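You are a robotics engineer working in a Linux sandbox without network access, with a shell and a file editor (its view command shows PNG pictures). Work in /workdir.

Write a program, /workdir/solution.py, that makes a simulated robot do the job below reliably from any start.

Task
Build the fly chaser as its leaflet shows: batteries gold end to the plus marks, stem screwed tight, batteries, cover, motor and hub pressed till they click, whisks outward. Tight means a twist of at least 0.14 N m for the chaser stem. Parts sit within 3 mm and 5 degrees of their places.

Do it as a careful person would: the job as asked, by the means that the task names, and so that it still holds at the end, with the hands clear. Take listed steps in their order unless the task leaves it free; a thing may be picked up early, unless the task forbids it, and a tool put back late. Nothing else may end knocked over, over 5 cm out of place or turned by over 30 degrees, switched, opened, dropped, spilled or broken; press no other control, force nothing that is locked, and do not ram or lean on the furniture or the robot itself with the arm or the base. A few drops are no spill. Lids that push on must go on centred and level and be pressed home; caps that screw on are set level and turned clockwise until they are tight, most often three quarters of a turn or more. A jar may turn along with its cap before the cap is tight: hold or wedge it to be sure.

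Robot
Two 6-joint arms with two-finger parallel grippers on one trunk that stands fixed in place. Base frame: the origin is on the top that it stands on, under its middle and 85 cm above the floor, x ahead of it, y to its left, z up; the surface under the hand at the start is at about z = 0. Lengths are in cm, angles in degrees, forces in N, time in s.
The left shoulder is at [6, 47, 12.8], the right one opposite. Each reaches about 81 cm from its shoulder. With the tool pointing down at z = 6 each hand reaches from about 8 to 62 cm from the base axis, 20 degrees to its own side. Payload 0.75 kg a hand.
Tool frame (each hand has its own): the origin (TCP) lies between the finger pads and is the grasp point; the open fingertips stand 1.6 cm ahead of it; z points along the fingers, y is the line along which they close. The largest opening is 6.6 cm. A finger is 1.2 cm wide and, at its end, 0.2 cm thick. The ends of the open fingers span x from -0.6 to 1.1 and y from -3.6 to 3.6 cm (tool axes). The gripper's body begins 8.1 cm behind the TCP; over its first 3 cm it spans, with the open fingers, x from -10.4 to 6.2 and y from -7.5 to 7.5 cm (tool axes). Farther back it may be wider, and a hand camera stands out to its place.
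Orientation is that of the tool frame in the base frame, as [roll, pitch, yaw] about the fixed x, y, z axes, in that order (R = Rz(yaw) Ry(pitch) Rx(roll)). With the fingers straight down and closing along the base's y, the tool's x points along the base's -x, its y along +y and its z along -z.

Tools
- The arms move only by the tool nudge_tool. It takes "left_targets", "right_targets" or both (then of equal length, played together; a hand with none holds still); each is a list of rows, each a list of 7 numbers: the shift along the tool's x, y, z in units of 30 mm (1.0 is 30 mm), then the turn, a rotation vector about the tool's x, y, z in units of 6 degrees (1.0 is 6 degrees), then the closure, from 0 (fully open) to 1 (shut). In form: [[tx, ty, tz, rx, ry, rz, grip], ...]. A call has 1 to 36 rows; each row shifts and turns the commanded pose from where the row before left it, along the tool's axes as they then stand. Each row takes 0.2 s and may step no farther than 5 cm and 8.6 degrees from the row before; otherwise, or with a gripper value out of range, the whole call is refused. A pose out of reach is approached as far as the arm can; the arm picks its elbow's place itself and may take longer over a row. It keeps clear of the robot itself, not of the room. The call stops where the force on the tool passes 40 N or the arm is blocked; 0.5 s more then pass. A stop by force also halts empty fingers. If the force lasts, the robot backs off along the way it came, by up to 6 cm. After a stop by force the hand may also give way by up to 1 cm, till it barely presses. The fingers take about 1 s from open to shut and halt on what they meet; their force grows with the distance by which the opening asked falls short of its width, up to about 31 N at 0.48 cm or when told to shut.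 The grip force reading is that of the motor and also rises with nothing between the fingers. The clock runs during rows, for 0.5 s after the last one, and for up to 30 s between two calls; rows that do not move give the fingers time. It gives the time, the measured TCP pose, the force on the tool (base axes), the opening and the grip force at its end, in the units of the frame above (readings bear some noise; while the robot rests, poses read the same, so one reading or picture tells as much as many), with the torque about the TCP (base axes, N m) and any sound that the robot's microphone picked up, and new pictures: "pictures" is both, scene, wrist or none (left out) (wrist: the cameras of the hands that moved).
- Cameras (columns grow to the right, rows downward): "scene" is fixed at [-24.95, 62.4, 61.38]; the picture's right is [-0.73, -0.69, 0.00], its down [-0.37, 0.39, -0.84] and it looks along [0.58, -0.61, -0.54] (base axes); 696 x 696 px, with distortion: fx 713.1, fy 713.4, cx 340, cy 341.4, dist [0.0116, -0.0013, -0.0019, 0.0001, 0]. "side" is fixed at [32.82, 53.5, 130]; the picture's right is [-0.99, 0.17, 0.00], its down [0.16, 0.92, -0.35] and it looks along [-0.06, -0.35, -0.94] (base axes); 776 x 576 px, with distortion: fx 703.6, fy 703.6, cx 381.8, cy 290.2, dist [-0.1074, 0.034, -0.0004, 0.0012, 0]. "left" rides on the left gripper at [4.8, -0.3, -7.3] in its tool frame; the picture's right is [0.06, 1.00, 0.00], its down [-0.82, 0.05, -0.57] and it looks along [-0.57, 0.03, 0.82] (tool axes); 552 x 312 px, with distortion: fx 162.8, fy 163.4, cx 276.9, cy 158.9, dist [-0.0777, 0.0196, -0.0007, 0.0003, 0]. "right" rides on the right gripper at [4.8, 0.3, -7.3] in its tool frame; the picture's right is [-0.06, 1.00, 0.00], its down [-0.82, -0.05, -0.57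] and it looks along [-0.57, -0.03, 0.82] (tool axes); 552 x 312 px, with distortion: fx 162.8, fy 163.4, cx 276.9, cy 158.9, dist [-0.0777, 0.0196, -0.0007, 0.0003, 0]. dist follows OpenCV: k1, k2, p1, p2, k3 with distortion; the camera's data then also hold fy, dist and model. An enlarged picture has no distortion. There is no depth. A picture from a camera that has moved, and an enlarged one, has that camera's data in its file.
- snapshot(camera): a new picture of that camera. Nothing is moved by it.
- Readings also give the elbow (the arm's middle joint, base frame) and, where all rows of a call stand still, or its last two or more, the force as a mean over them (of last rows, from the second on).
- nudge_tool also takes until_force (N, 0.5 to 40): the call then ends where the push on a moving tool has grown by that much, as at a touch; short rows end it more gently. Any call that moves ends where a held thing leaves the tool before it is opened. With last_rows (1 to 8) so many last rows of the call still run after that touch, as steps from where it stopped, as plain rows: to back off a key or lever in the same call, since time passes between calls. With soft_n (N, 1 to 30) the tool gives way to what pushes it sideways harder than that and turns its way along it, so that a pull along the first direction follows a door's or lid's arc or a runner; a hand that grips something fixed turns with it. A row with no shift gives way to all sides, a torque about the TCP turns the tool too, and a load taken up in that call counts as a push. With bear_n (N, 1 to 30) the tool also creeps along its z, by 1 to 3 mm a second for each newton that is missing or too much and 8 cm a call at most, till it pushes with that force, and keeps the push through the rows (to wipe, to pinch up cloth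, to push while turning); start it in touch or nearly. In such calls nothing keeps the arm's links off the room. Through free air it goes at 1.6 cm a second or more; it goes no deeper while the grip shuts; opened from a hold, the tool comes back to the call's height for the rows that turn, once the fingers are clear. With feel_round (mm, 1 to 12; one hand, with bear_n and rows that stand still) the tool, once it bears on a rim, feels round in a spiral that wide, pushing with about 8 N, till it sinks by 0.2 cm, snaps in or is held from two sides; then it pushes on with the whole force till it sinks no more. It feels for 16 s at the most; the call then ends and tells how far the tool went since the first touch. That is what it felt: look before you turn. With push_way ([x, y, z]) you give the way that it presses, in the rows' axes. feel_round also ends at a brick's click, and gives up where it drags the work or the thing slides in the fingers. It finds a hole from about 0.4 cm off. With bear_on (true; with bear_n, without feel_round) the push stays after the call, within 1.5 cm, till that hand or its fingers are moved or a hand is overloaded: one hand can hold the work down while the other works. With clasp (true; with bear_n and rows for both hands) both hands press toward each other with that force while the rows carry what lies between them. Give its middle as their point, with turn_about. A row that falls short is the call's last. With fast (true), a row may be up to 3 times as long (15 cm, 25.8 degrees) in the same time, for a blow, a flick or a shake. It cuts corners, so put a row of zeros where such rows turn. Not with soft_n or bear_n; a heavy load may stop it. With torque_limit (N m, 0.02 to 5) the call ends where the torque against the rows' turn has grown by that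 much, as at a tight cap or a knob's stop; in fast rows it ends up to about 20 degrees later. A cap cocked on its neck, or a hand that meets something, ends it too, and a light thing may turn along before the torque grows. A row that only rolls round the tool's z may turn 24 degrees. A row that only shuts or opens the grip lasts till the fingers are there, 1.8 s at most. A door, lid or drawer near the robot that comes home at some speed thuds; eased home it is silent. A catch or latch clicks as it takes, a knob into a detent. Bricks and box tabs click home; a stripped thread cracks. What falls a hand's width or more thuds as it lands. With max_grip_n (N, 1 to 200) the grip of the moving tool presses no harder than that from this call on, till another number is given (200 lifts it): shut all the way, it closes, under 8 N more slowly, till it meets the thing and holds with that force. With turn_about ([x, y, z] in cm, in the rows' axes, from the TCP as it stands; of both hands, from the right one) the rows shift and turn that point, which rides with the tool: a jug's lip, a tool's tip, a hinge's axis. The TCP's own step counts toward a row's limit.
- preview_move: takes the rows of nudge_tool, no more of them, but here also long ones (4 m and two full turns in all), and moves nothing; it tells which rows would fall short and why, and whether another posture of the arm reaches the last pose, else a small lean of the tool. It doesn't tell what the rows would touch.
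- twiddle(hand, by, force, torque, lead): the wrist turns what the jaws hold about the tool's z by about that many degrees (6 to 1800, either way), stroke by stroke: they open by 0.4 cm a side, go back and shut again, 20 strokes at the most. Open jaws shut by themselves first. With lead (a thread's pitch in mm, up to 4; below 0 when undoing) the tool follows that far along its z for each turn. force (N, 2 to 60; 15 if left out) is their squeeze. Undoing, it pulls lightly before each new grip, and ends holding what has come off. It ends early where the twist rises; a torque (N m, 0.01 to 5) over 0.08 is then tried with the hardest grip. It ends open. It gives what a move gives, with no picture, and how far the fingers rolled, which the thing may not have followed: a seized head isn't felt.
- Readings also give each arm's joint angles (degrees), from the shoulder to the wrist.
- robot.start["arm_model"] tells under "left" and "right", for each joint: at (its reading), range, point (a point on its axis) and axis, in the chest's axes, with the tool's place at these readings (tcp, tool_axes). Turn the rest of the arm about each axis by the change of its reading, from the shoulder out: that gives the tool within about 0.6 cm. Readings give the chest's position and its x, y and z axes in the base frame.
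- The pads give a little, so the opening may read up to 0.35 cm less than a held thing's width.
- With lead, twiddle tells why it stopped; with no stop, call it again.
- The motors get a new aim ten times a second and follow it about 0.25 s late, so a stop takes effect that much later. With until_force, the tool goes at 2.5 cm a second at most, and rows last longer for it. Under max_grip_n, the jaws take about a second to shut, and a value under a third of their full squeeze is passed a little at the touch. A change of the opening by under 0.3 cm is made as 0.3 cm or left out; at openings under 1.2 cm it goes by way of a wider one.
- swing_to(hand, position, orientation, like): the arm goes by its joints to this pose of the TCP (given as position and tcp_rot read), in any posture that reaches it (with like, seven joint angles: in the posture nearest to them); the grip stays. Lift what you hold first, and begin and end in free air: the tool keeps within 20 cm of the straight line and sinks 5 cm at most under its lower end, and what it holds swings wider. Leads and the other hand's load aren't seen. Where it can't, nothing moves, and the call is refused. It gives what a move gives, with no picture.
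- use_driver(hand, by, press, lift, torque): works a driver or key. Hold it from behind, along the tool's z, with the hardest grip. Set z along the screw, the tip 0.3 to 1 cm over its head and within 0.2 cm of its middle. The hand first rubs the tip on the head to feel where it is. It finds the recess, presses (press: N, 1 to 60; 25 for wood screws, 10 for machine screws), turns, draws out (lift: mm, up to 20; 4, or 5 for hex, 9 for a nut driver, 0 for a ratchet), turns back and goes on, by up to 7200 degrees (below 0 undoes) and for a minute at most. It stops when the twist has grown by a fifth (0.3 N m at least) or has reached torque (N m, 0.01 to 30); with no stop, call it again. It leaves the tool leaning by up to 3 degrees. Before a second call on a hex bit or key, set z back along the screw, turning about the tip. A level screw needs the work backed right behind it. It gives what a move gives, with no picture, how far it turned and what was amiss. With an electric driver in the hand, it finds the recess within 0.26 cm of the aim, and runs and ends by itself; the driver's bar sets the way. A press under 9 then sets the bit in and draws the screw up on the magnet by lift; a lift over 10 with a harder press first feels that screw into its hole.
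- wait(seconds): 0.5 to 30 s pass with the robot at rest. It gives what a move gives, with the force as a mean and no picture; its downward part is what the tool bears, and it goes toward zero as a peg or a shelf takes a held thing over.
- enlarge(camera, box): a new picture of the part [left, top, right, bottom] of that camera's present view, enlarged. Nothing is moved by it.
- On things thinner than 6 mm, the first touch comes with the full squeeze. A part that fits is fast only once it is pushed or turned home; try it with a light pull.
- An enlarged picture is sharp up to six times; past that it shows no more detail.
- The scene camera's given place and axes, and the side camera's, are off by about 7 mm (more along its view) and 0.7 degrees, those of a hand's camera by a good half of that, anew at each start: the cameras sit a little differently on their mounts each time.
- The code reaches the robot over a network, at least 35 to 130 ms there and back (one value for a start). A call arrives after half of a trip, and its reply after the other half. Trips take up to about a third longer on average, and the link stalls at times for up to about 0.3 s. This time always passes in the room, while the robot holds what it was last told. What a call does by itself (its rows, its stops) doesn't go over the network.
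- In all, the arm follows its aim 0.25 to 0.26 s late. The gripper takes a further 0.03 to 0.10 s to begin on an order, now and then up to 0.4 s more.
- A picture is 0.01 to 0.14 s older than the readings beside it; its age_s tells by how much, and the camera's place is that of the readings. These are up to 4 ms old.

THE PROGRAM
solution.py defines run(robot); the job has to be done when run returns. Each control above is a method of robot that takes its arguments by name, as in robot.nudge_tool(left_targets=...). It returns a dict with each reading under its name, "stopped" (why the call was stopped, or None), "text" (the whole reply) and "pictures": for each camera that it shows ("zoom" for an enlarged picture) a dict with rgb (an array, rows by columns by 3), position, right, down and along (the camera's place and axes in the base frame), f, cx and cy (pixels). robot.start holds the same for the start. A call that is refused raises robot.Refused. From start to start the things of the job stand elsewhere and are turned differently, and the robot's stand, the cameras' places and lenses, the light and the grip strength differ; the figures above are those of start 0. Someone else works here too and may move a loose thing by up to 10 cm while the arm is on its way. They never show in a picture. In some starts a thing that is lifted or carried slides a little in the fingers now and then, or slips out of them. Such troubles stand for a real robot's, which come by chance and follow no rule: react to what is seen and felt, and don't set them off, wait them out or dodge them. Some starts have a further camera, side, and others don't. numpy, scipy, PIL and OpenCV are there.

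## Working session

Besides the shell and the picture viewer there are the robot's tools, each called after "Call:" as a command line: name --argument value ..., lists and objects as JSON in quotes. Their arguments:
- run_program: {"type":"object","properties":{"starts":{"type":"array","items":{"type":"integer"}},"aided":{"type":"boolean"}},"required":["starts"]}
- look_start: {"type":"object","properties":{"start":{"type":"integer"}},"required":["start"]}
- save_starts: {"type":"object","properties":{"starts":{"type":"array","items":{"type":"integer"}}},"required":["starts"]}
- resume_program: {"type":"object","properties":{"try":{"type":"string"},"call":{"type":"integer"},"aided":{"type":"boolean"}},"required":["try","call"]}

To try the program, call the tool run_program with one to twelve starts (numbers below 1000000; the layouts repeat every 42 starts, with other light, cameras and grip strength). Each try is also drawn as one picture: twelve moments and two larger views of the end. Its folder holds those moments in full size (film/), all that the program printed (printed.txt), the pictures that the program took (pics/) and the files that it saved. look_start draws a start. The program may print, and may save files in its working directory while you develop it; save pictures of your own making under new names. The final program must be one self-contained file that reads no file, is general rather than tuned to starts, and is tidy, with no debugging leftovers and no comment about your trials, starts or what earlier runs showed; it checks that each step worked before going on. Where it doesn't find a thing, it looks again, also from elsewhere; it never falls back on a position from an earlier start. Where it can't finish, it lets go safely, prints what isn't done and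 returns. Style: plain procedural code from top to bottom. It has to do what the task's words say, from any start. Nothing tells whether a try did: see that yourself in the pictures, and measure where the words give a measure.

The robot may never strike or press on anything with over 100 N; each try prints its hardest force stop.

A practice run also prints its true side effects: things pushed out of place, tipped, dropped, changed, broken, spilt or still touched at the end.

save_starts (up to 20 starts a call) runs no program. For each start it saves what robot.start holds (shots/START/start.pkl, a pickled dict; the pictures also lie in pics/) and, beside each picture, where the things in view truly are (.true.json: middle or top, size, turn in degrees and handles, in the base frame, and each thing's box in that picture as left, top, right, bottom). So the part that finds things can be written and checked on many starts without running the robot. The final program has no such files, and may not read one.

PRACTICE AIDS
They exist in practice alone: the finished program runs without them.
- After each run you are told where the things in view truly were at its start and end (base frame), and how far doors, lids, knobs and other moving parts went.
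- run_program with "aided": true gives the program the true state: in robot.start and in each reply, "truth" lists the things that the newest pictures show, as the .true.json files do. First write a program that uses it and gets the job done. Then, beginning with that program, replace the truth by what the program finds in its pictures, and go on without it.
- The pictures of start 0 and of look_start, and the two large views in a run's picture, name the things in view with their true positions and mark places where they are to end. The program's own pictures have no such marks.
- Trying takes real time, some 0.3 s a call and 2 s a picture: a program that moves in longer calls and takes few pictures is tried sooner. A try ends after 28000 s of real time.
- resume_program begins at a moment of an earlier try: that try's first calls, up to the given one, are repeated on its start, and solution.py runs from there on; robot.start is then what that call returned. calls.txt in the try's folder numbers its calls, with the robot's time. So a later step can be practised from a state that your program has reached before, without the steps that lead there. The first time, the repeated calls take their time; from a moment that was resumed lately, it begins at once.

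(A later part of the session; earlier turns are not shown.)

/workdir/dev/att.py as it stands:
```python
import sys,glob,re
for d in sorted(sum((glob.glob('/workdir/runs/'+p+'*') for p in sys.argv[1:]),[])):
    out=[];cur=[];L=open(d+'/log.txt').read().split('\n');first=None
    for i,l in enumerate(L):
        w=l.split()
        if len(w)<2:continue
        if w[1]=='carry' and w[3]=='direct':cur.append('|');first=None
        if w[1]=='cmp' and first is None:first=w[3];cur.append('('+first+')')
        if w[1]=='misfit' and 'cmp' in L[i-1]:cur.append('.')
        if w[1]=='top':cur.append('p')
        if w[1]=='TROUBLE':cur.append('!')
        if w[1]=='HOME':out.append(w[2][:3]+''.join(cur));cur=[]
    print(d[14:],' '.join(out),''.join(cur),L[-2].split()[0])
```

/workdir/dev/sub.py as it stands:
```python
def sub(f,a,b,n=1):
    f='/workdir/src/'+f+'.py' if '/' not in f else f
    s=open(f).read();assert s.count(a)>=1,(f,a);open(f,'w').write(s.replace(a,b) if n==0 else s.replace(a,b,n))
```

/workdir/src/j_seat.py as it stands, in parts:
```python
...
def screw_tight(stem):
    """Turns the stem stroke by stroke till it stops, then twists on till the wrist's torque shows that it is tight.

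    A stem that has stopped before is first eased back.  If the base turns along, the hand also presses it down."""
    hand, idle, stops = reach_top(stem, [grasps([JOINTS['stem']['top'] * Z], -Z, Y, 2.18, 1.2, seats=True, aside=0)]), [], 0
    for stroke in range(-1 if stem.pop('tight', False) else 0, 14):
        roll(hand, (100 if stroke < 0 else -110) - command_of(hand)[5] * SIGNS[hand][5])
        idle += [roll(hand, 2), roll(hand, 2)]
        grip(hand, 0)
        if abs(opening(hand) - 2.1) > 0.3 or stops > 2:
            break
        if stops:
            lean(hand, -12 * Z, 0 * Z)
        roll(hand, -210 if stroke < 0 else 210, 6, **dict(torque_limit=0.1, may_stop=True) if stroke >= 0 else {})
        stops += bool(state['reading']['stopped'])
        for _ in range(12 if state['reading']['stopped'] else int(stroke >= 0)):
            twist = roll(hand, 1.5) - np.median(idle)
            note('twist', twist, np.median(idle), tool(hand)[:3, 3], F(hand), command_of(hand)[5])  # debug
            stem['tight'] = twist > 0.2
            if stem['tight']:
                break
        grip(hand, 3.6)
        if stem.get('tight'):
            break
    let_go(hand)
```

```bash
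cd /workdir; grep -n "pop\|thud" runs/0[4-6]*/log.txt | cut -c1-140; python3 - <<'EOF'
exec(open('/workdir/dev/sub.py').read())
sub('j_seat',"twist > 0.2\n","twist > 0.24\n")
EOF
```

```text
runs/045_start24/log.txt:39:248 swing_to {'stopped': 'stopped (left hand): the held thing left the tool; the commanded pose is now the measu
runs/048_start0/log.txt:21:143 swing_to {'stopped': 'stopped (left hand): the held thing left the tool; the commanded pose is now the measur
runs/048_start4/log.txt:172:712 swing_to {'stopped': 'stopped (left hand): the held thing left the tool; the commanded pose is now the measu
runs/048_start7/log.txt:280:1007 swing_to {'stopped': 'stopped (right hand): the held thing left the tool; the commanded pose is now the mea
runs/058_start28/log.txt:84:395 nudge_tool {'heard': 'pop'}
runs/058_start7/log.txt:102:490 swing_to {'stopped': 'stopped (left hand): the held thing left the tool; the commanded pose is now the measu
runs/058_start7/log.txt:104:492 swing_to {'heard': 'thud'}
runs/058_start7/log.txt:105:493 nudge_tool {'heard': 'thud, thud'}
runs/058_start7/log.txt:106:494 swing_to {'heard': 'thud'}
runs/059_start11/log.txt:41:339 nudge_tool {'heard': 'pop'}
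runs/060_start14/log.txt:25:168 nudge_tool {'heard': 'pop'}
```

Call:
run_program --starts '[20,21,22,23,25,26,27,29]' --aided true

```text
start 20: the program ran to its end; ended at 1120 s after 1004 calls; force stops 0; side effects: none; picture: runs/061_start20/film.png
truly, at the start (base frame, cm): fly chaser base middle [22.5, 2.6, 2.8], turned -164.0 degrees; pink fly whisk middle [23.4, 38.7, 0.6], turned 35.0 degrees; pink fly whisk middle [40.8, 22.2, 0.8], turned -120.0 degrees; chaser battery middle [21.3, 28.5, 1.5], turned -95.0 degrees; chaser battery middle [36.9, 40.7, 0.7], turned -164.0 degrees; battery cover middle [22.6, -11.9, 2.8], turned -165.0 degrees; chaser stem middle [36.5, -8.9, 7.5], turned 88.0 degrees; motor head middle [39.9, -14.1, 2.4], turned 122.0 degrees; red rotor hub middle [25.9, -21.9, 1.6], turned -62.0 degrees; small parts board middle [31.4, 6.2, 1.6], turned -92.0 degrees; fly chaser leaflet middle [58.5, -4.6, 13.3], turned -89.0 degrees; market dial scale pan middle [58.0, 29.0, 20.3], slid to 0.0 (shut 0.0, open 1.6); order card middle [28.0, -32.0, 0.0], turned -90.0 degrees; market dial scale middle [57.7, 29.1, 8.5], turned -99.0 degrees; cookie can lid middle [26.5, 43.5, 0.2], turned 90.0 degrees; label printer print button middle [51.0, 44.5, 7.8], slid to -0.0 (shut 0.0, open 0.2)
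truly, at the end (base frame, cm): fly chaser base middle [22.2, 2.7, 2.8], turned -167.0 degrees; pink fly whisk middle [19.7, 10.0, 21.2], turned 73.0 degrees; pink fly whisk middle [14.6, -6.6, 21.1], turned -107.0 degrees; chaser battery middle [24.7, 5.0, 4.1], turned -167.0 degrees; chaser battery middle [25.4, 1.9, 4.1], turned -167.0 degrees; battery cover middle [25.0, 3.4, 4.9], turned 13.0 degrees; chaser stem middle [17.5, 1.7, 9.8], turned 177.0 degrees; motor head middle [17.2, 1.7, 18.0], turned -152.0 degrees; red rotor hub middle [17.2, 1.7, 20.4], turned 73.0 degrees; cookie can lid middle [26.5, 43.5, 0.2], turned 90.0 degrees; order card middle [28.0, -32.0, 0.0], turned -90.0 degrees; empty cookie can middle [27.0, 54.0, 5.0], turned 90.0 degrees; wafer rolls bag middle [32.0, -48.9, 1.3]; cookie can lid middle [27.0, 65.0, 10.2], turned 90.0 degrees; label printer print button middle [51.0, 44.5, 7.8], slid to -0.0 (shut 0.0, open 0.2); market dial scale pan middle [58.0, 29.0, 20.3], slid to 0.0 (shut 0.0, open 1.6)
truly, parts that move: market dial scale pan slides from 0 (shut) to 16 (open) mm: 0 at the start, 0 to 0 on the way, 0 at the end; label printer print button slides from 0 (shut) to 2 (open) mm: -0 at the start, -0 to -0 on the way, -0 at the end; impulse bag sealer press arm turns from -24 (shut) to 0 (open) degrees: -24 at the start, -24 to -24 on the way, -24 at the end; label printer roll cover turns from 0 (shut) to 100 (open) degrees: -0 at the start, -0 to -0 on the way, -0 at the end; impulse bag sealer film dial turns from 0 (shut) to 90 (open) degrees: 0 at the start, 0 to 0 on the way, 0 at the end
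stem: the stem is not where it should be

start 21: the program ran to its end; ended at 1523 s after 1324 calls; force stops 2, the hardest at 42 N; side effects: none; picture: runs/061_start21/film.png
truly, at the start (base frame, cm): fly chaser base middle [22.3, 16.8, 2.9], turned 123.0 degrees; pink fly whisk middle [31.5, 34.1, 2.4], turned -102.0 degrees; pink fly whisk middle [45.9, 40.4, 1.2], turned -95.0 degrees; chaser battery middle [34.6, 52.6, 0.7], turned -32.0 degrees; chaser battery middle [14.8, 31.3, 0.7], turned 105.0 degrees; battery cover middle [26.0, 1.9, 2.8], turned 81.0 degrees; chaser stem middle [37.7, 1.0, 7.5], turned 90.0 degrees; motor head middle [41.9, -2.7, 2.4], turned 121.0 degrees; red rotor hub middle [29.5, -6.6, 1.6], turned -179.0 degrees; impulse bag sealer film dial middle [49.9, -49.5, 5.6], turned to 0.0 degrees (shut 0.0, open 90.0); wafer rolls bag middle [31.9, -38.9, 1.3]; impulse bag sealer press arm middle [55.0, -31.4, 13.2], turned to -24.0 degrees (shut -24.0, open 0.0); impulse bag sealer middle [50.0, -35.0, 4.3], turned -90.0 degrees; ribbon reel middle [47.0, -65.0, 1.1], turned 90.0 degrees; market dial scale pan middle [55.2, 40.2, 20.3], slid to 0.0 (shut 0.0, open 1.6); order card middle [28.0, -22.0, 0.0], turned -90.0 degrees
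truly, at the end (base frame, cm): fly chaser base middle [22.3, 16.9, 2.9], turned 122.0 degrees; pink fly whisk middle [15.5, 28.3, 21.4], turned 120.0 degrees; pink fly whisk middle [45.9, 40.4, 1.2], turned -95.0 degrees; chaser battery middle [22.5, 13.5, 4.1], turned 122.0 degrees; chaser battery middle [25.2, 15.3, 4.1], turned 123.0 degrees; battery cover middle [23.9, 14.3, 5.0], turned -58.0 degrees; chaser stem middle [19.8, 20.8, 10.1], turned -77.0 degrees; motor head middle [19.8, 20.8, 18.3], turned -121.0 degrees; red rotor hub middle [19.8, 20.8, 20.7], turned 120.0 degrees; wafer rolls bag middle [31.9, -38.9, 1.3]; market dial scale pan middle [55.2, 40.2, 20.3], slid to 0.0 (shut 0.0, open 1.6); cookie can lid middle [26.5, 53.5, 0.2], turned 90.0 degrees; order card middle [28.0, -22.0, 0.0], turned -90.0 degrees; impulse bag sealer press arm middle [55.0, -31.4, 13.2], turned to -24.0 degrees (shut -24.0, open 0.0); empty cookie can middle [27.0, 64.0, 5.0], turned 90.0 degrees; small parts board middle [32.2, 16.0, 1.6], turned -90.0 degrees
truly, parts that move: impulse bag sealer film dial turns from 0 (shut) to 90 (open) degrees: 0 at the start, 0 to 0 on the way, 0 at the end; impulse bag sealer press arm turns from -24 (shut) to 0 (open) degrees: -24 at the start, -24 to -24 on the way, -24 at the end; market dial scale pan slides from 0 (shut) to 16 (open) mm: 0 at the start, 0 to 0 on the way, 0 at the end; label printer print button slides from 0 (shut) to 2 (open) mm: -0 at the start, -0 to -0 on the way, -0 at the end; label printer roll cover turns from 0 (shut) to 100 (open) degrees: -0 at the start, -0 to -0 on the way, -0 at the end
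whisk: no grasp brings the whisk to its place
whisk: no grasp brings the whisk to its place
whisk: no grasp brings the whisk to its place
whisk: no grasp brings the whisk to its place
whisk: no grasp brings the whisk to its place
whisk: no grasp brings the whisk to its place
whisk: no grasp brings the whisk to its place
whisk: no grasp brings the whisk to its place
whisk: no grasp brings the whisk to its place
whisk: no grasp brings the whisk to its place
whisk: no grasp brings the whisk to its place
whisk: no grasp brings the whisk to its place
whisk: no grasp brings the whisk to its place
whisk: no grasp brings the whisk to its place
whisk: no grasp brings the whisk to its place
Giving up: the whisk is not home. Not fitted: whisk.

start 22: the program ran to its end; ended at 1009 s after 957 calls; force stops 0; side effects: none; picture: runs/061_start22/film.png
truly, at the start (base frame, cm): fly chaser base middle [34.1, 20.8, 2.9], turned -6.0 degrees; pink fly whisk middle [31.5, 41.1, 1.9], turned -78.0 degrees; pink fly whisk middle [38.7, 37.3, 2.4], turned -90.0 degrees; chaser battery middle [16.9, 35.8, 0.7], turned -58.0 degrees; chaser battery middle [24.7, 32.0, 1.9], turned -90.0 degrees; battery cover middle [30.0, 1.5, 2.8], turned 33.0 degrees; chaser stem middle [37.7, 1.0, 7.5], turned 90.0 degrees; motor head middle [40.0, 9.0, 2.5], turned 126.0 degrees; red rotor hub middle [29.3, -13.4, 1.6], turned -113.0 degrees; impulse bag sealer film dial middle [49.9, -49.5, 5.6], turned to 0.0 degrees (shut 0.0, open 90.0); wafer rolls bag middle [31.9, -38.9, 1.3]; impulse bag sealer press arm middle [55.0, -31.4, 13.2], turned to -24.0 degrees (shut -24.0, open 0.0); impulse bag sealer middle [50.0, -35.0, 4.3], turned -90.0 degrees; ribbon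 reel middle [47.0, -65.0, 1.1], turned 90.0 degrees; label printer print button middle [51.0, 54.5, 7.8], slid to -0.0 (shut 0.0, open 0.2); cookie can lid middle [26.5, 53.5, 0.2], turned 90.0 degrees
truly, at the end (base frame, cm): fly chaser base middle [34.0, 21.0, 2.9], turned -4.0 degrees; pink fly whisk middle [37.4, 12.1, 21.5], turned -98.0 degrees; pink fly whisk middle [39.8, 29.3, 21.4], turned 82.0 degrees; chaser battery middle [31.1, 22.8, 4.1], turned -4.0 degrees; chaser battery middle [30.9, 19.6, 4.1], turned -3.0 degrees; battery cover middle [31.0, 21.2, 5.0], turned 176.0 degrees; chaser stem middle [38.6, 20.7, 10.1], turned 112.0 degrees; motor head middle [38.6, 20.7, 18.3], turned -124.0 degrees; red rotor hub middle [38.6, 20.7, 20.7], turned -98.0 degrees; wafer rolls bag middle [31.9, -38.9, 1.3]; cookie can lid middle [26.5, 53.5, 0.2], turned 90.0 degrees; order card middle [28.0, -22.0, 0.0], turned -90.0 degrees; impulse bag sealer press arm middle [55.0, -31.4, 13.2], turned to -24.0 degrees (shut -24.0, open 0.0); empty cookie can middle [27.0, 64.0, 5.0], turned 90.0 degrees; small parts board middle [32.1, 16.0, 1.6], turned -90.0 degrees; impulse bag sealer film dial middle [49.9, -49.5, 5.6], turned to 0.0 degrees (shut 0.0, open 90.0)
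truly, parts that move: impulse bag sealer film dial turns from 0 (shut) to 90 (open) degrees: 0 at the start, 0 to 0 on the way, 0 at the end; impulse bag sealer press arm turns from -24 (shut) to 0 (open) degrees: -24 at the start, -24 to -24 on the way, -24 at the end; label printer print button slides from 0 (shut) to 2 (open) mm: -0 at the start, -0 to -0 on the way, -0 at the end; market dial scale pan slides from 0 (shut) to 16 (open) mm: 0 at the start, 0 to 0 on the way, 0 at the end; label printer roll cover turns from 0 (shut) to 100 (open) degrees: -0 at the start, -0 to -0 on the way, -0 at the end
hub: the fingers do not get at the hub

start 23: the program ran to its end; ended at 1269 s after 1087 calls; force stops 1, the hardest at 41 N; side effects: none; picture: runs/061_start23/film.png
truly, at the start (base frame, cm): fly chaser base middle [25.0, 6.2, 2.8], turned -172.0 degrees; pink fly whisk middle [25.2, 20.0, 1.5], turned 171.0 degrees; pink fly whisk middle [43.0, 29.8, 1.5], turned 131.0 degrees; chaser battery middle [41.2, 18.6, 1.5], turned -20.0 degrees; chaser battery middle [19.5, 24.6, 1.3], turned 14.0 degrees; battery cover middle [20.0, -9.3, 2.7], turned 57.0 degrees; chaser stem middle [37.7, -9.0, 7.5], turned 90.0 degrees; motor head middle [39.8, -16.6, 2.4], turned 53.0 degrees; red rotor hub middle [19.9, -25.1, 1.4], turned -164.0 degrees; small parts board middle [32.2, 6.0, 1.6], turned -90.0 degrees; market dial scale pan middle [62.5, 27.8, 20.3], slid to 0.0 (shut 0.0, open 1.6); label printer print button middle [51.0, 44.5, 7.8], slid to -0.0 (shut 0.0, open 0.2); fly chaser leaflet middle [56.3, -4.1, 13.3], turned -88.0 degrees; cookie can lid middle [26.5, 43.5, 0.2], turned 90.0 degrees; market dial scale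 middle [62.2, 27.7, 8.5], turned -87.0 degrees; label printer roll cover middle [58.3, 47.0, 10.4], turned to -0.0 degrees (shut 0.0, open 100.0)
truly, at the end (base frame, cm): fly chaser base middle [24.9, 6.1, 2.8], turned -172.0 degrees; pink fly whisk middle [24.9, 18.0, 2.0], turned 172.0 degrees; pink fly whisk middle [43.0, 29.8, 1.5], turned 131.0 degrees; chaser battery middle [27.7, 8.1, 4.1], turned -173.0 degrees; chaser battery middle [28.1, 4.9, 4.1], turned -172.0 degrees; battery cover middle [30.3, 9.0, 6.0], turned -17.0 degrees; chaser stem middle [37.7, -9.1, 7.5], turned 90.0 degrees; motor head middle [39.8, -16.7, 2.4], turned 53.0 degrees; red rotor hub middle [19.9, -25.2, 1.4], turned -165.0 degrees; cookie can lid middle [26.5, 43.5, 0.2], turned 90.0 degrees; order card middle [28.0, -32.0, 0.0], turned -90.0 degrees; empty cookie can middle [27.0, 54.0, 5.0], turned 90.0 degrees; wafer rolls bag middle [31.9, -48.9, 1.3]; cookie can lid middle [27.0, 65.0, 10.2], turned 90.0 degrees; impulse bag sealer press arm middle [55.0, -41.4, 13.2], turned to -24.0 degrees (shut -24.0, open 0.0); label printer print button middle [51.0, 44.5, 7.8], slid to -0.0 (shut 0.0, open 0.2)
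truly, parts that move: market dial scale pan slides from 0 (shut) to 16 (open) mm: 0 at the start, 0 to 0 on the way, 0 at the end; label printer print button slides from 0 (shut) to 2 (open) mm: -0 at the start, -0 to -0 on the way, -0 at the end; label printer roll cover turns from 0 (shut) to 100 (open) degrees: -0 at the start, -0 to -0 on the way, -0 at the end; impulse bag sealer press arm turns from -24 (shut) to 0 (open) degrees: -24 at the start, -24 to -24 on the way, -24 at the end; impulse bag sealer film dial turns from 0 (shut) to 90 (open) degrees: 0 at the start, 0 to 0 on the way, 0 at the end
cover: the cover slipped out of the fingers
cover: the fingers do not get at the cover
cover: the cover is not where it should be
cover: the cover does not show in the fingers
cover: the cover does not show in the fingers
cover: the cover does not show in the fingers
cover: the cover is not where it should be
cover: the fingers do not get at the cover
cover: the fingers do not get at the cover
cover: the fingers do not get at the cover
cover: the fingers do not get at the cover
cover: the fingers do not get at the cover
cover: the cover is not where it should be
cover: the fingers do not get at the cover
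cover: the fingers do not get at the cover
Giving up: the cover is not home. Not fitted: cover, stem, motor, hub, whisk, whisk.

start 25: the program ran to its end; ended at 974 s after 915 calls; force stops 0; side effects: none; picture: runs/061_start25/film.png
truly, at the start (base frame, cm): fly chaser base middle [29.1, 9.9, 2.9], turned -139.0 degrees; pink fly whisk middle [32.2, 27.4, 2.4], turned -90.0 degrees; pink fly whisk middle [38.7, 27.4, 2.4], turned -90.0 degrees; chaser battery middle [27.3, 29.0, 1.5], turned 104.0 degrees; chaser battery middle [19.7, 26.8, 0.7], turned 94.0 degrees; battery cover middle [35.3, -16.1, 2.8], turned -168.0 degrees; chaser stem middle [37.7, -9.0, 7.5], turned 90.0 degrees; motor head middle [44.9, -24.5, 2.3], turned -71.0 degrees; red rotor hub middle [26.5, -15.2, 1.6], turned 124.0 degrees; small parts board middle [32.2, 6.0, 1.6], turned -90.0 degrees; market dial scale pan middle [57.5, 27.5, 20.3], slid to 0.0 (shut 0.0, open 1.6); market dial scale middle [57.1, 27.5, 8.5], turned -91.0 degrees; fly chaser leaflet middle [58.0, -4.5, 13.3], turned -90.0 degrees; cookie can lid middle [26.5, 43.5, 0.2], turned 90.0 degrees; label printer roll cover middle [58.3, 47.0, 10.4], turned to -0.0 degrees (shut 0.0, open 100.0); order card middle [28.0, -32.0, 0.0], turned -90.0 degrees
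truly, at the end (base frame, cm): fly chaser base middle [29.1, 9.9, 2.9], turned -140.0 degrees; pink fly whisk middle [22.1, -1.0, 21.4], turned -113.0 degrees; pink fly whisk middle [29.0, 14.9, 21.4], turned 67.0 degrees; chaser battery middle [30.3, 13.1, 4.1], turned -140.0 degrees; chaser battery middle [32.4, 10.6, 4.1], turned -139.0 degrees; battery cover middle [31.3, 11.9, 5.0], turned -139.0 degrees; chaser stem middle [25.5, 6.9, 10.1], turned 87.0 degrees; motor head middle [25.5, 6.9, 18.3], turned 110.0 degrees; red rotor hub middle [25.5, 6.9, 20.7], turned -113.0 degrees; cookie can lid middle [26.5, 43.5, 0.2], turned 90.0 degrees; order card middle [28.0, -32.0, 0.0], turned -90.0 degrees; empty cookie can middle [27.0, 54.0, 5.0], turned 90.0 degrees; wafer rolls bag middle [32.0, -48.9, 1.3]; cookie can lid middle [27.0, 65.0, 10.2], turned 90.0 degrees; impulse bag sealer press arm middle [55.0, -41.4, 13.2], turned to -24.0 degrees (shut -24.0, open 0.0); market dial scale pan middle [57.5, 27.5, 20.3], slid to 0.0 (shut 0.0, open 1.6)
truly, parts that move: market dial scale pan slides from 0 (shut) to 16 (open) mm: 0 at the start, 0 to 0 on the way, 0 at the end; label printer roll cover turns from 0 (shut) to 100 (open) degrees: -0 at the start, -0 to -0 on the way, -0 at the end; label printer print button slides from 0 (shut) to 2 (open) mm: -0 at the start, -0 to -0 on the way, -0 at the end; impulse bag sealer press arm turns from -24 (shut) to 0 (open) degrees: -24 at the start, -24 to -24 on the way, -24 at the end; impulse bag sealer film dial turns from 0 (shut) to 90 (open) degrees: 0 at the start, 0 to 0 on the way, 0 at the end

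start 26: the program ran to its end; ended at 1251 s after 1174 calls; force stops 0; side effects: none; picture: runs/061_start26/film.png
truly, at the start (base frame, cm): fly chaser base middle [24.1, 5.6, 2.9], turned 120.0 degrees; pink fly whisk middle [32.0, 27.0, 2.4], turned -108.0 degrees; pink fly whisk middle [38.4, 27.4, 2.4], turned -89.0 degrees; chaser battery middle [44.0, 29.4, 1.3], turned 14.0 degrees; chaser battery middle [23.6, 18.1, 1.5], turned 135.0 degrees; battery cover middle [26.8, -9.7, 2.8], turned -89.0 degrees; chaser stem middle [38.3, -8.9, 7.5], turned 91.0 degrees; motor head middle [39.5, 1.5, 2.4], turned -130.0 degrees; red rotor hub middle [28.8, -23.6, 1.6], turned -90.0 degrees; small parts board middle [32.4, 5.9, 1.6], turned -89.0 degrees; fly chaser leaflet middle [57.8, -4.6, 13.3], turned -85.0 degrees; market dial scale pan middle [58.1, 29.2, 20.3], slid to 0.0 (shut 0.0, open 1.6); order card middle [28.0, -32.0, 0.0], turned -90.0 degrees; market dial scale middle [57.8, 29.2, 8.5], turned -91.0 degrees; cookie can lid middle [26.5, 43.5, 0.2], turned 90.0 degrees; label printer print button middle [51.0, 44.5, 7.8], slid to -0.0 (shut 0.0, open 0.2)
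truly, at the end (base frame, cm): fly chaser base middle [24.1, 5.7, 2.9], turned 120.0 degrees; pink fly whisk middle [24.2, 18.1, 21.4], turned 74.0 degrees; pink fly whisk middle [19.5, 1.4, 21.5], turned -106.0 degrees; chaser battery middle [24.2, 2.3, 4.1], turned 119.0 degrees; chaser battery middle [27.0, 4.0, 4.1], turned 120.0 degrees; battery cover middle [25.6, 3.1, 5.0], turned 120.0 degrees; chaser stem middle [21.9, 9.7, 10.1], turned 146.0 degrees; motor head middle [21.8, 9.7, 18.3], turned -110.0 degrees; red rotor hub middle [21.8, 9.8, 20.7], turned 74.0 degrees; cookie can lid middle [26.5, 43.5, 0.2], turned 90.0 degrees; order card middle [28.0, -32.0, 0.0], turned -90.0 degrees; empty cookie can middle [27.0, 54.0, 5.0], turned 90.0 degrees; wafer rolls bag middle [32.0, -48.9, 1.3]; cookie can lid middle [27.0, 65.0, 10.2], turned 90.0 degrees; impulse bag sealer press arm middle [55.0, -41.4, 13.2], turned to -24.0 degrees (shut -24.0, open 0.0); label printer print button middle [51.0, 44.5, 7.8], slid to -0.0 (shut 0.0, open 0.2)
truly, parts that move: market dial scale pan slides from 0 (shut) to 16 (open) mm: 0 at the start, 0 to 0 on the way, 0 at the end; label printer print button slides from 0 (shut) to 2 (open) mm: -0 at the start, -0 to -0 on the way, -0 at the end; impulse bag sealer press arm turns from -24 (shut) to 0 (open) degrees: -24 at the start, -24 to -24 on the way, -24 at the end; impulse bag sealer film dial turns from 0 (shut) to 90 (open) degrees: 0 at the start, 0 to 0 on the way, 0 at the end; label printer roll cover turns from 0 (shut) to 100 (open) degrees: -0 at the start, -0 to -0 on the way, -0 at the end
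battery: the battery slipped out of the fingers
battery: the battery is not where it should be

start 27: the program ran to its end; ended at 1101 s after 1001 calls; force stops 0; side effects: none; picture: runs/061_start27/film.png
truly, at the start (base frame, cm): fly chaser base middle [20.5, 0.6, 2.8], turned -107.0 degrees; pink fly whisk middle [31.1, 17.9, 2.4], turned -94.0 degrees; pink fly whisk middle [41.3, 17.8, 2.4], turned 104.0 degrees; chaser battery middle [21.4, 15.4, 1.5], turned 83.0 degrees; chaser battery middle [24.8, 21.1, 1.7], turned -91.0 degrees; battery cover middle [28.7, -14.8, 2.8], turned -84.0 degrees; chaser stem middle [37.7, -14.0, 7.5], turned 90.0 degrees; motor head middle [42.6, -22.6, 2.4], turned -135.0 degrees; red rotor hub middle [31.2, -24.5, 1.6], turned 55.0 degrees; small parts board middle [32.2, 1.0, 1.6], turned -90.0 degrees; market dial scale pan middle [59.3, 24.9, 20.3], slid to 0.0 (shut 0.0, open 1.6); order card middle [28.0, -37.0, 0.0], turned -90.0 degrees; fly chaser leaflet middle [58.6, -7.8, 13.3], turned -87.0 degrees; market dial scale middle [58.9, 24.8, 8.5], turned -85.0 degrees; cookie can lid middle [26.5, 38.5, 0.2], turned 90.0 degrees; label printer print button middle [51.0, 39.5, 7.8], slid to -0.0 (shut 0.0, open 0.2)
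truly, at the end (base frame, cm): fly chaser base middle [20.0, 0.6, 2.7], turned -104.0 degrees; pink fly whisk middle [22.8, -9.8, 21.8], turned -44.0 degrees; pink fly whisk middle [10.4, 2.3, 20.1], turned 135.0 degrees; chaser battery middle [19.1, 3.9, 3.8], turned -104.0 degrees; chaser battery middle [22.1, 3.1, 4.2], turned -105.0 degrees; battery cover middle [20.5, 3.5, 4.8], turned 76.0 degrees; chaser stem middle [18.1, -3.8, 9.7], turned 82.0 degrees; motor head middle [17.1, -3.8, 17.8], turned -18.0 degrees; red rotor hub middle [16.7, -3.8, 20.3], turned 135.0 degrees; empty cookie can middle [27.0, 49.0, 5.0], turned 90.0 degrees; cookie can lid middle [26.5, 38.5, 0.2], turned 90.0 degrees; order card middle [28.0, -37.0, 0.0], turned -90.0 degrees; wafer rolls bag middle [32.0, -53.9, 1.3]; full cookie can middle [27.0, 60.0, 5.0], turned 90.0 degrees; label printer print button middle [51.0, 39.5, 7.8], slid to -0.0 (shut 0.0, open 0.2); impulse bag sealer press arm middle [55.0, -46.4, 13.2], turned to -24.0 degrees (shut -24.0, open 0.0)
truly, parts that move: market dial scale pan slides from 0 (shut) to 16 (open) mm: 0 at the start, 0 to 0 on the way, 0 at the end; label printer print button slides from 0 (shut) to 2 (open) mm: -0 at the start, -0 to -0 on the way, -0 at the end; impulse bag sealer press arm turns from -24 (shut) to 0 (open) degrees: -24 at the start, -24 to -24 on the way, -24 at the end; label printer roll cover turns from 0 (shut) to 100 (open) degrees: -0 at the start, -0 to -0 on the way, -0 at the end; can seamer lifting lever turns from 0 (shut) to 50 (open) degrees: 0 at the start, 0 to 0 on the way, 0 at the end; impulse bag sealer film dial turns from 0 (shut) to 90 (open) degrees: 0 at the start, 0 to 0 on the way,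 0 at the end

start 29: the program ran to its end; ended at 1035 s after 956 calls; force stops 0; side effects: none; picture: runs/061_start29/film.png
truly, at the start (base frame, cm): fly chaser base middle [24.3, -7.7, 2.8], turned 15.0 degrees; pink fly whisk middle [32.2, 27.4, 2.4], turned -90.0 degrees; pink fly whisk middle [23.5, 16.6, 0.8], turned -43.0 degrees; chaser battery middle [25.5, 35.8, 1.5], turned 71.0 degrees; chaser battery middle [16.3, 28.2, 0.7], turned 89.0 degrees; battery cover middle [33.7, -22.5, 2.8], turned -77.0 degrees; chaser stem middle [37.7, -9.0, 7.5], turned 90.0 degrees; motor head middle [43.2, -15.2, 2.4], turned 113.0 degrees; red rotor hub middle [23.1, -20.6, 1.6], turned 172.0 degrees; small parts board middle [32.2, 6.0, 1.6], turned -90.0 degrees; order card middle [28.0, -32.0, 0.0], turned -90.0 degrees; market dial scale pan middle [55.4, 29.1, 20.3], slid to 0.0 (shut 0.0, open 1.6); market dial scale middle [55.1, 29.1, 8.5], turned -90.0 degrees; fly chaser leaflet middle [58.6, -4.7, 13.3], turned -90.0 degrees; impulse bag sealer press arm middle [55.0, -41.4, 13.2], turned to -24.0 degrees (shut -24.0, open 0.0); wafer rolls bag middle [32.0, -48.9, 1.3]
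truly, at the end (base frame, cm): fly chaser base middle [24.1, -7.6, 2.8], turned 11.0 degrees; pink fly whisk middle [27.6, -15.4, 21.3], turned -93.0 degrees; pink fly whisk middle [28.5, 1.9, 21.5], turned 87.0 degrees; chaser battery middle [20.8, -6.6, 3.9], turned 11.0 degrees; chaser battery middle [21.4, -9.7, 4.0], turned 11.0 degrees; battery cover middle [21.1, -8.2, 4.8], turned -169.0 degrees; chaser stem middle [28.4, -6.7, 10.1], turned -79.0 degrees; motor head middle [28.2, -6.8, 18.3], turned -165.0 degrees; red rotor hub middle [28.1, -6.8, 20.7], turned -93.0 degrees; cookie can lid middle [26.5, 43.5, 0.2], turned 90.0 degrees; order card middle [28.0, -32.0, 0.0], turned -90.0 degrees; empty cookie can middle [27.0, 54.0, 5.0], turned 90.0 degrees; wafer rolls bag middle [32.0, -48.9, 1.3]; market dial scale pan middle [55.4, 29.1, 20.3], slid to 0.0 (shut 0.0, open 1.6); impulse bag sealer press arm middle [55.0, -41.4, 13.2], turned to -24.0 degrees (shut -24.0, open 0.0); full cookie can middle [27.0, 65.0, 5.0], turned 90.0 degrees
truly, parts that move: market dial scale pan slides from 0 (shut) to 16 (open) mm: 0 at the start, 0 to 0 on the way, 0 at the end; impulse bag sealer press arm turns from -24 (shut) to 0 (open) degrees: -24 at the start, -24 to -24 on the way, -24 at the end; label printer print button slides from 0 (shut) to 2 (open) mm: -0 at the start, -0 to -0 on the way, -0 at the end; label printer roll cover turns from 0 (shut) to 100 (open) degrees: -0 at the start, -0 to -0 on the way, -0 at the end; impulse bag sealer film dial turns from 0 (shut) to 90 (open) degrees: 0 at the start, 0 to 0 on the way, 0 at the end; can seamer lifting lever turns from 0 (shut) to 50 (open) degrees: 0 at the start, 0 to 0 on the way, 0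 at the end
```

```bash
cd /workdir; python3 dev/att.py 061; sed -n 17,33p runs/060_start14/log.txt | cut -c1-170; echo; sed -n 33,50p runs/059_start11/log.txt | cut -c1-170; grep -c pop runs/061*/log.txt
```

```text
061_start20 bat|(0.58). bat|(0.58). cov|(0.98). ste|(0.9)..!p mot|(0.55).p hub|(0.79).p whi|(0.79). whi|(0.0).  1004
061_start21 bat|(0.83). bat|(0.78). cov|(0.95). ste|(0.83).p mot|(0.65).ppp hub|(0.78).p whi|(0.72). !!!!!!!!!!!!!!! 1324
061_start22 bat|(0.86). bat|(0.82). cov|(0.93). ste|(0.79).p mot|(0.5).p hub!|(0.57).p whi|(0.93). whi|(0.7).  957
061_start23 bat|(0.8).p bat|(0.59). |!!!!!!!!!!!!!!! 1087
061_start25 bat|(0.76). bat|(0.81). cov|(0.7). ste|(0.77).p mot|(0.55).p hub|(0.83).p whi|(0.77). whi|(0.0).  915
061_start26 bat|(0.83). bat!!|(0.74). cov|(0.39). ste|(0.83).p mot|(0.5).p hub|(0.82).p whi|(0.97). whi|(0.78).  1174
061_start27 bat|(0.87). bat|(0.77). cov|(0.99). ste|(0.87).p mot|(0.59).p hub|(0.52).p whi|(0.76). whi|(0.82).p  1001
061_start29 bat|(0.69). bat|(0.7). cov|(0.9). ste|(0.93).p mot|(0.64).pp hub|(0.64).p whi|(0.84). whi|(0.73).  956
150 cmp 0.77 0.75 held [ 0.   -0.    0.    0.    0.38  0.01] on [ 0.01  0.01 -0.02  0.01  0.2  -0.03]
155 creep 102:9,10/0 82:0,3/0 59:-2,6/0 39:-3,-1/0 24:-8,-2/0 [-0.04  0.02 -0.03]
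159 creep 83:-4,1/0 67:-6,4/0 42:-2,-2/0 19:-3,2/0 [-0.05  0.03 -0.03]
162 cmp 0.68 0.7 held [-0.03 -0.    0.02 -0.02 -0.75 -0.61] on [ 0.   -0.01 -0.01  0.09  0.11 -0.03]
162 misfit [ 0.08 -0.01  0.69] 0.96
164 creep 49:-8,-1/0 14:6,-2/-1 [ 0.04  0.01 -0.08]
164 push [ 0.04  0.01 -0.63 -0.1   0.41 -0.52] [-0.5 -1.9  3.3]
165 nudge_tool {'heard': 'snap'}
168 nudge_tool {'heard': 'pop'}
179 battery  m0.59 d[ 0.53 -0.23  0.22] yaw -0 tilt 11/11
179   by base 0.7 [ 0.01  0.01  0.    0.6  -0.07 -0.04]
179 misfit [-0.    0.06  0.01] 0.14
179 HOME battery [([25.6, 38.4, 0.7], 13.0, 79), ([32.5, 11.9, 4.1], 9.0, 11)]
187 battery  m0.83 d[ 0.72 -0.19  0.17] yaw -0 tilt 1/79
187   by board 0.58 [-0.16 -0.16  0.1   0.    0.   -0.  ]
187   by whisk 0.82 [-0.23 -0.01  0.01  1.32  6.14 -1.05]
187 misfit [-2.55 24.09 -3.45] 4.08

328 creep 179:1,5/0 166:-2,6/0 143:0,0/0 120:-5,-1/0 104:-1,-12/0 84:-8,-8/0 61:-12,-7/0 50:2,6/0 33:1,5/0 30:-2,8/1 28:-3,9/5 27:-4,9/6 26:-5,10/8 33:-11,25/6 [-0.13  0.
331 creep 40:0,0/0 40:0,0/2 40:-1,1/7 [-0.01  0.01 -0.4 ]
331 push [ 0.01 -0.03 -1.28  0.08  0.04 -0.02] [ 0.6 -1.1 15.5]
332 push [ 0.01 -0.03 -1.28  0.13  0.07 -0.03] [ 1.9 -3.  19.3]
333 push [ 0.02 -0.04 -1.29  0.2   0.11 -0.04] [-1.6  2.5 20.3]
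334 push [ 0.02 -0.04 -1.29  0.2   0.11 -0.04] [ 1.5 -1.9 26.1]
335 push [ 0.02 -0.04 -1.29  0.2   0.11 -0.04] [ 1.6 -2.1 29.2]
336 push [ 0.03 -0.05 -1.29  0.19  0.11  0.07] [-0.7  5.5 28.4]
339 nudge_tool {'heard': 'pop'}
346 battery  m0.61 d[ 0.11 -0.32  0.19] yaw -1 tilt 2/56
346   by board 0.94 [ 0.1  -0.   -0.15 -0.   -0.    0.05]
346   by base 0.63 [ 0.05  0.04 -0.04 -0.09  0.08 -0.11]
346 misfit [-0.01  0.01  0.03] 2.48
346 HOME battery [([22.2, 35.2, 1.5], -114.0, 11), ([24.0, 2.3, 4.1], 59.0, 56)]
354 battery  m0.67 d[ 0.24 -0.37  0.18] yaw -1 tilt 0/11
354   by board 0.68 [-0.1   0.02  0.12 -0.    0.    0.01]
354 misfit [26.56 16.19 -2.51] 171.42
354 plan left direct 12.37 [-0.2   0.    1.08] [-0.   -0.01 -1.  ] 1.44 1.8 
runs/061_start20/log.txt:0
runs/061_start21/log.txt:0
runs/061_start22/log.txt:0
runs/061_start23/log.txt:0
runs/061_start25/log.txt:0
runs/061_start26/log.txt:0
runs/061_start27/log.txt:0
runs/061_start29/log.txt:0
```

```bash
cd /workdir; sed -n '/HOME battery/,$p' runs/061_start23/log.txt | awk '$1>270' | grep -v '  by \|chaser\|found' | cut -c1-210 | head -100
```

```text
285 HOME battery [([27.7, 8.2, 4.1], -172.0, 70), ([19.4, 24.8, 1.2], 14.0, 19)]
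292 battery  m0.70 d[0.02 0.07 0.12] yaw 0 tilt 12/19
292 misfit [  6.17 -20.94  -2.73] 166.42
292 plan left direct 9.02 [-0.2   0.    1.08] [ 0.2   0.06 -0.98] 1.44 1.8 
297 hover 0.88 124 [ 0.35 -0.14  0.6  -0.35  1.21  0.09]
307 creep 164:12,5/0 152:4,6/0 134:9,8/0 108:-5,-12/0 91:-4,2/1 76:1,-2/2 51:2,4/1 29:1,10/0 10:0,3/1 [0.   0.01 0.05]
308 shut 1.29 33.7
311 held 0.84 [ 0.09  0.17 -0.35 -0.01  0.36  0.47]
311 carry left direct 1.37
314 held 0.55 [-0.09  0.02  0.11 -0.    0.05  0.32]
317 cmp 0.52 0.59 held [ 0.04 -0.03 -0.13 -0.03  2.46 -0.58] on [-0.14  0.17  0.13  0.1  -1.19  0.56]
323 cmp 0.59 0.63 held [ 0.05 -0.    0.01  0.02 -2.53  0.35] on [ 0.02 -0.03 -0.02  0.07 -0.48 -0.03]
327 cmp 0.66 0.66 held [ 0.02 -0.01 -0.02 -0.    0.29  0.16] on [-0.04  0.01 -0.02 -0.04 -0.02 -0.1 ]
337 creep 79:-9,6/0 80:-7,-3/0 81:-3,2/2 78:-3,16/1 57:1,10/3 47:7,6/1 44:-1,-2/2 41:-5,3/4 27:-4,4/4 12:-1,2/4 [-0.05  0.05  0.01]
340 creep 79:-2,5/0 49:0,5/-1 35:-3,12/0 [-0.02  0.05 -0.07]
343 cmp 0.59 0.63 held [-0.09  0.02  0.08  0.01 -0.77 -0.07] on [0.07 0.02 0.   0.03 0.37 0.24]
343 misfit [-0.    0.04  0.68] 1.27
346 creep 48:0,4/0 29:1,8/0 16:-1,6/0 [0.03 0.03 0.02]
346 push [ 0.04  0.03 -0.53  0.26  1.2   0.6 ] [ 1.2 -0.8  3.6]
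347 push [ 0.06 -0.07 -0.34  0.07  1.2   0.56] [-0.6  2.7  5.8]
348 push [ 0.04 -0.07 -0.31  0.13  1.23  0.55] [ 1.5  0.4 10.5]
349 nudge_tool {'heard': 'snap'}
362 battery  m0.47 d[ 0.13  0.21 -0.31] yaw -0 tilt 1/9
362 misfit [-0.08 -0.03 -0.43] 2.55
362 HOME battery [([27.7, 8.2, 4.1], -172.0, 70), ([28.1, 5.0, 4.1], -172.0, 9)]
372 cover    m0.69 d[-0.07 -0.01  0.06] yaw -1 tilt 10/9
372 misfit [ 9.7  14.91 -2.54] 49.11
372 plan left direct 3.23 [0.39 0.   4.18] [ 0.05 -0.18 -0.98] 1.32 1.8 
380 hover 0.67 125 [-0.13  0.17  0.    0.98  0.64  0.44]
392 creep 193:16,9/0 173:15,7/0 150:0,0/0 125:0,3/1 112:0,1/1 98:-5,15/1 91:-4,27/1 71:0,10/1 58:0,5/2 28:1,4/2 19:-1,10/3 [-0.02  0.08 -0.02]
393 shut 1.29 32.8
397 held 0.7 [ 0.05  0.19 -0.11 -0.07  0.92  0.04]
397 carry left direct 0.62
400 TROUBLE the cover slipped out of the fingers
401 nudge_tool {'stopped': 'stopped in row 1 (left hand): the held thing left the tool; the commanded pose is now the '}
463 cover    m0.44 d[-0.26 -0.39 -1.09] yaw 6 tilt 162/21
463 misfit [-0.5  -1.24  4.23] 161.99
463 plan left handover 24.73 [-0.38  3.27 -0.03] [ 0.3  -0.25 -0.92] 0.2 1.8 
469 hover 0.76 76 [ 0.5  -0.01 -0.08  3.12  5.94 -0.88]
483 creep 179:-11,6/0 177:-14,16/1 149:2,7/0 130:1,11/2 120:4,5/2 110:1,11/3 99:0,20/4 77:-3,1/2 72:-1,6/5 68:5,13/6 67:4,16/10 63:-2,23/11 63:-3,24/11 [ 0.1   0.09 -0.65]
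483 TROUBLE the fingers do not get at the cover
500 absent 0.25
500 misfit [-0.84 -1.22  4.85] 164.0
500 TROUBLE the cover is not where it should be
559 cover    m0.42 d[17.08  0.21 -4.31] yaw 91 tilt 176/22
559 misfit [-18.96   0.6    1.04] 177.63
559 plan left handover 25.78 [-0.2  -3.27  0.02] [ 0.06 -0.04 -1.  ] 0.2 1.8 
564 hover 0.65 57 [ 0.25  0.   -0.01  1.2  -5.38  0.44]
579 creep 173:-3,8/0 167:-16,2/0 168:-11,7/2 149:-2,4/1 144:-2,7/3 144:6,7/4 144:4,11/5 130:7,9/5 110:-2,-6/3 94:-5,-3/5 72:-3,0/5 49:-1,6/4 39:-7,9/5 21:-3,10/6 [ 0.01  0.08 -0.04]
580 shut 0.0 25.2
584 held 0.75 [ 1.04  0.44 -0.73 -7.82 10.01 -3.18]
584 carry left handover 22.59
584 meet 22.59 [0.23 0.   4.32] [-0.41  0.   -0.91]
589 held 0.19 [-2.1  -0.38  1.35 -1.   25.64 -0.62]
597 held 0.22 [  2.29   0.13   1.11   1.07 -30.03   1.92]
597 TROUBLE the cover does not show in the fingers
609 held 0.22 [-2.5  -0.26  0.48 -0.77 17.65 -2.84]
617 held 0.18 [-0.21 -0.15  1.77 -2.74 -5.28  6.05]
617 TROUBLE the cover does not show in the fingers
629 held 0.22 [-2.5  -0.15  0.83 -5.8  18.28 -4.29]
637 held 0.23 [ -1.21  -0.26   2.27  -0.16 -26.98   1.79]
637 TROUBLE the cover does not show in the fingers
646 lay [26.56 -6.07  4.86] [ 0.  0. -1.]
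654 held 0.07 [ 1.13  0.02 -1.98 -1.37  1.34  1.16]
662 held 0.09 [ 3.6  -0.87 -0.35  3.84 -9.9  -4.87]
669 creep 137:25,-9/0 93:31,-18/-1 90:20,10/-1 68:-5,6/-1 57:-5,7/-1 40:-6,6/0 [-0.02 -0.03 -0.04]
680 absent 0.0
680 misfit [ 3.29 12.41  1.21] 178.47
680 TROUBLE the cover is not where it should be
740 cover    m0.47 d[-0.19 -0.21 -1.55] yaw -1 tilt 161/22
740 misfit [-2.04 -1.68  3.41] 160.97
740 plan left handover 27.05 [-0.58 -3.27 -0.01] [ 0.22 -0.25 -0.94] 0.2 1.8 
745 hover 0.74 86 [ 0.29 -0.16  0.51 -1.64  1.86  1.54]
758 creep 189:-5,-5/0 171:-7,3/0 149:-8,5/0 134:-8,15/0 117:-14,19/0 98:-15,1/0 94:-14,3/5 93:-16,6/5 89:-17,9/10 83:-26,18/13 84:-27,16/9 83:-26,19/13 [-0.09 -0.05 -0.87]
758 TROUBLE the fingers do not get at the cover
775 cover    m0.52 d[-0.36 -0.65 -1.27] yaw 0 tilt 157/23
775 misfit [-2.35 -1.67  3.57] 155.7
775 plan left handover 27.92 [ 0.38  3.27 -0.03] [-0.43 -0.28 -0.86] 0.2 1.8 
780 hover 0.63 89 [ 0.35  0.63  0.16 -1.3   0.72  0.47]
796 creep 159:-7,-1/0 155:0,1/1 155:-4,5/1 131:-6,-9/1 133:-4,2/1 133:-5,5/1 125:-7,6/2 103:-11,-5/2 99:-12,-3/4 96:0,8/4 92:7,16/7 92:6,15/8 96:-4,6/11 96:-5,4/10 96:-6,4/10 [-0.43 -0.33 -0.83]
796 TROUBLE the fingers do not get at the cover
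813 cover    m0.57 d[-0.17 -0.3  -1.53] yaw -0 tilt 160/23
813 misfit [-2.12 -1.45  3.48] 162.32
813 plan left handover 33.76 [ 0.38 -3.27 -0.03] [-0.42 -0.23 -0.88] 0.2 0.8 
818 hover 0.87 71 [ 0.2   0.15  0.35 -2.02  1.38  0.86]
832 creep 193:-7,2/0 177:-13,-3/0 155:3,-6/0 135:0,-11/0 120:-15,-11/0 101:-9,-2/0 88:0,12/1 86:0,11/2 83:-2,11/7 83:-2,11/6 83:1,9/10 83:-2,13/12 83:-1,12/13 [-0.33 -0.3  -0.66]
832 TROUBLE the fingers do not get at the cover
849 cover    m0.50 d[-0.63 -0.73 -1.48] yaw 1 tilt 159/23
849 misfit [-1.66 -1.73  3.58] 159.23
849 plan left handover 39.57 [-0.2   3.27  0.02] [-0.22 -0.27 -0.94] 0.2 1.8 
854 hover 0.51 74 [ 0.54  0.22  0.22  2.27  0.7  -0.47]
866 creep 179:-6,-8/0 167:2,0/0 152:-6,1/1 150:-12,12/2 144:-19,21/5 141:-6,27/4 140:-6,27/7 140:-11,23/12 141:-11,21/7 144:-10,14/9 143:-10,15/13 [-0.44 -0.19 -1.36]
866 TROUBLE the fingers do not get at the cover
929 cover    m0.42 d[ -0.02 -38.46  -4.79] yaw 13 tilt 167/22
929 misfit [ 3.   34.67 -0.06] 167.05
929 plan right handover 23.17 [ 0.01 -3.27 -0.11] [ 0.21 -0.23 -0.95] 0.2 1.8 
934 hover 0.41 96 [ 0.37  0.33 -0.58  2.71  2.69 -0.53]
949 creep 191:-7,8/0 194:-12,3/2 192:-19,-8/4 179:-2,-5/3 175:-9,-5/5 160:-1,-6/6 140:1,-5/6 123:2,-1/7 97:-2,-9/7 79:-2,0/7 59:1,-3/8 58:0,-5/13 57:0,-4/13 [ 0.09 -0.14 -0.54]
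949 TROUBLE the fingers do not get at the cover
969 absent 0.38
```

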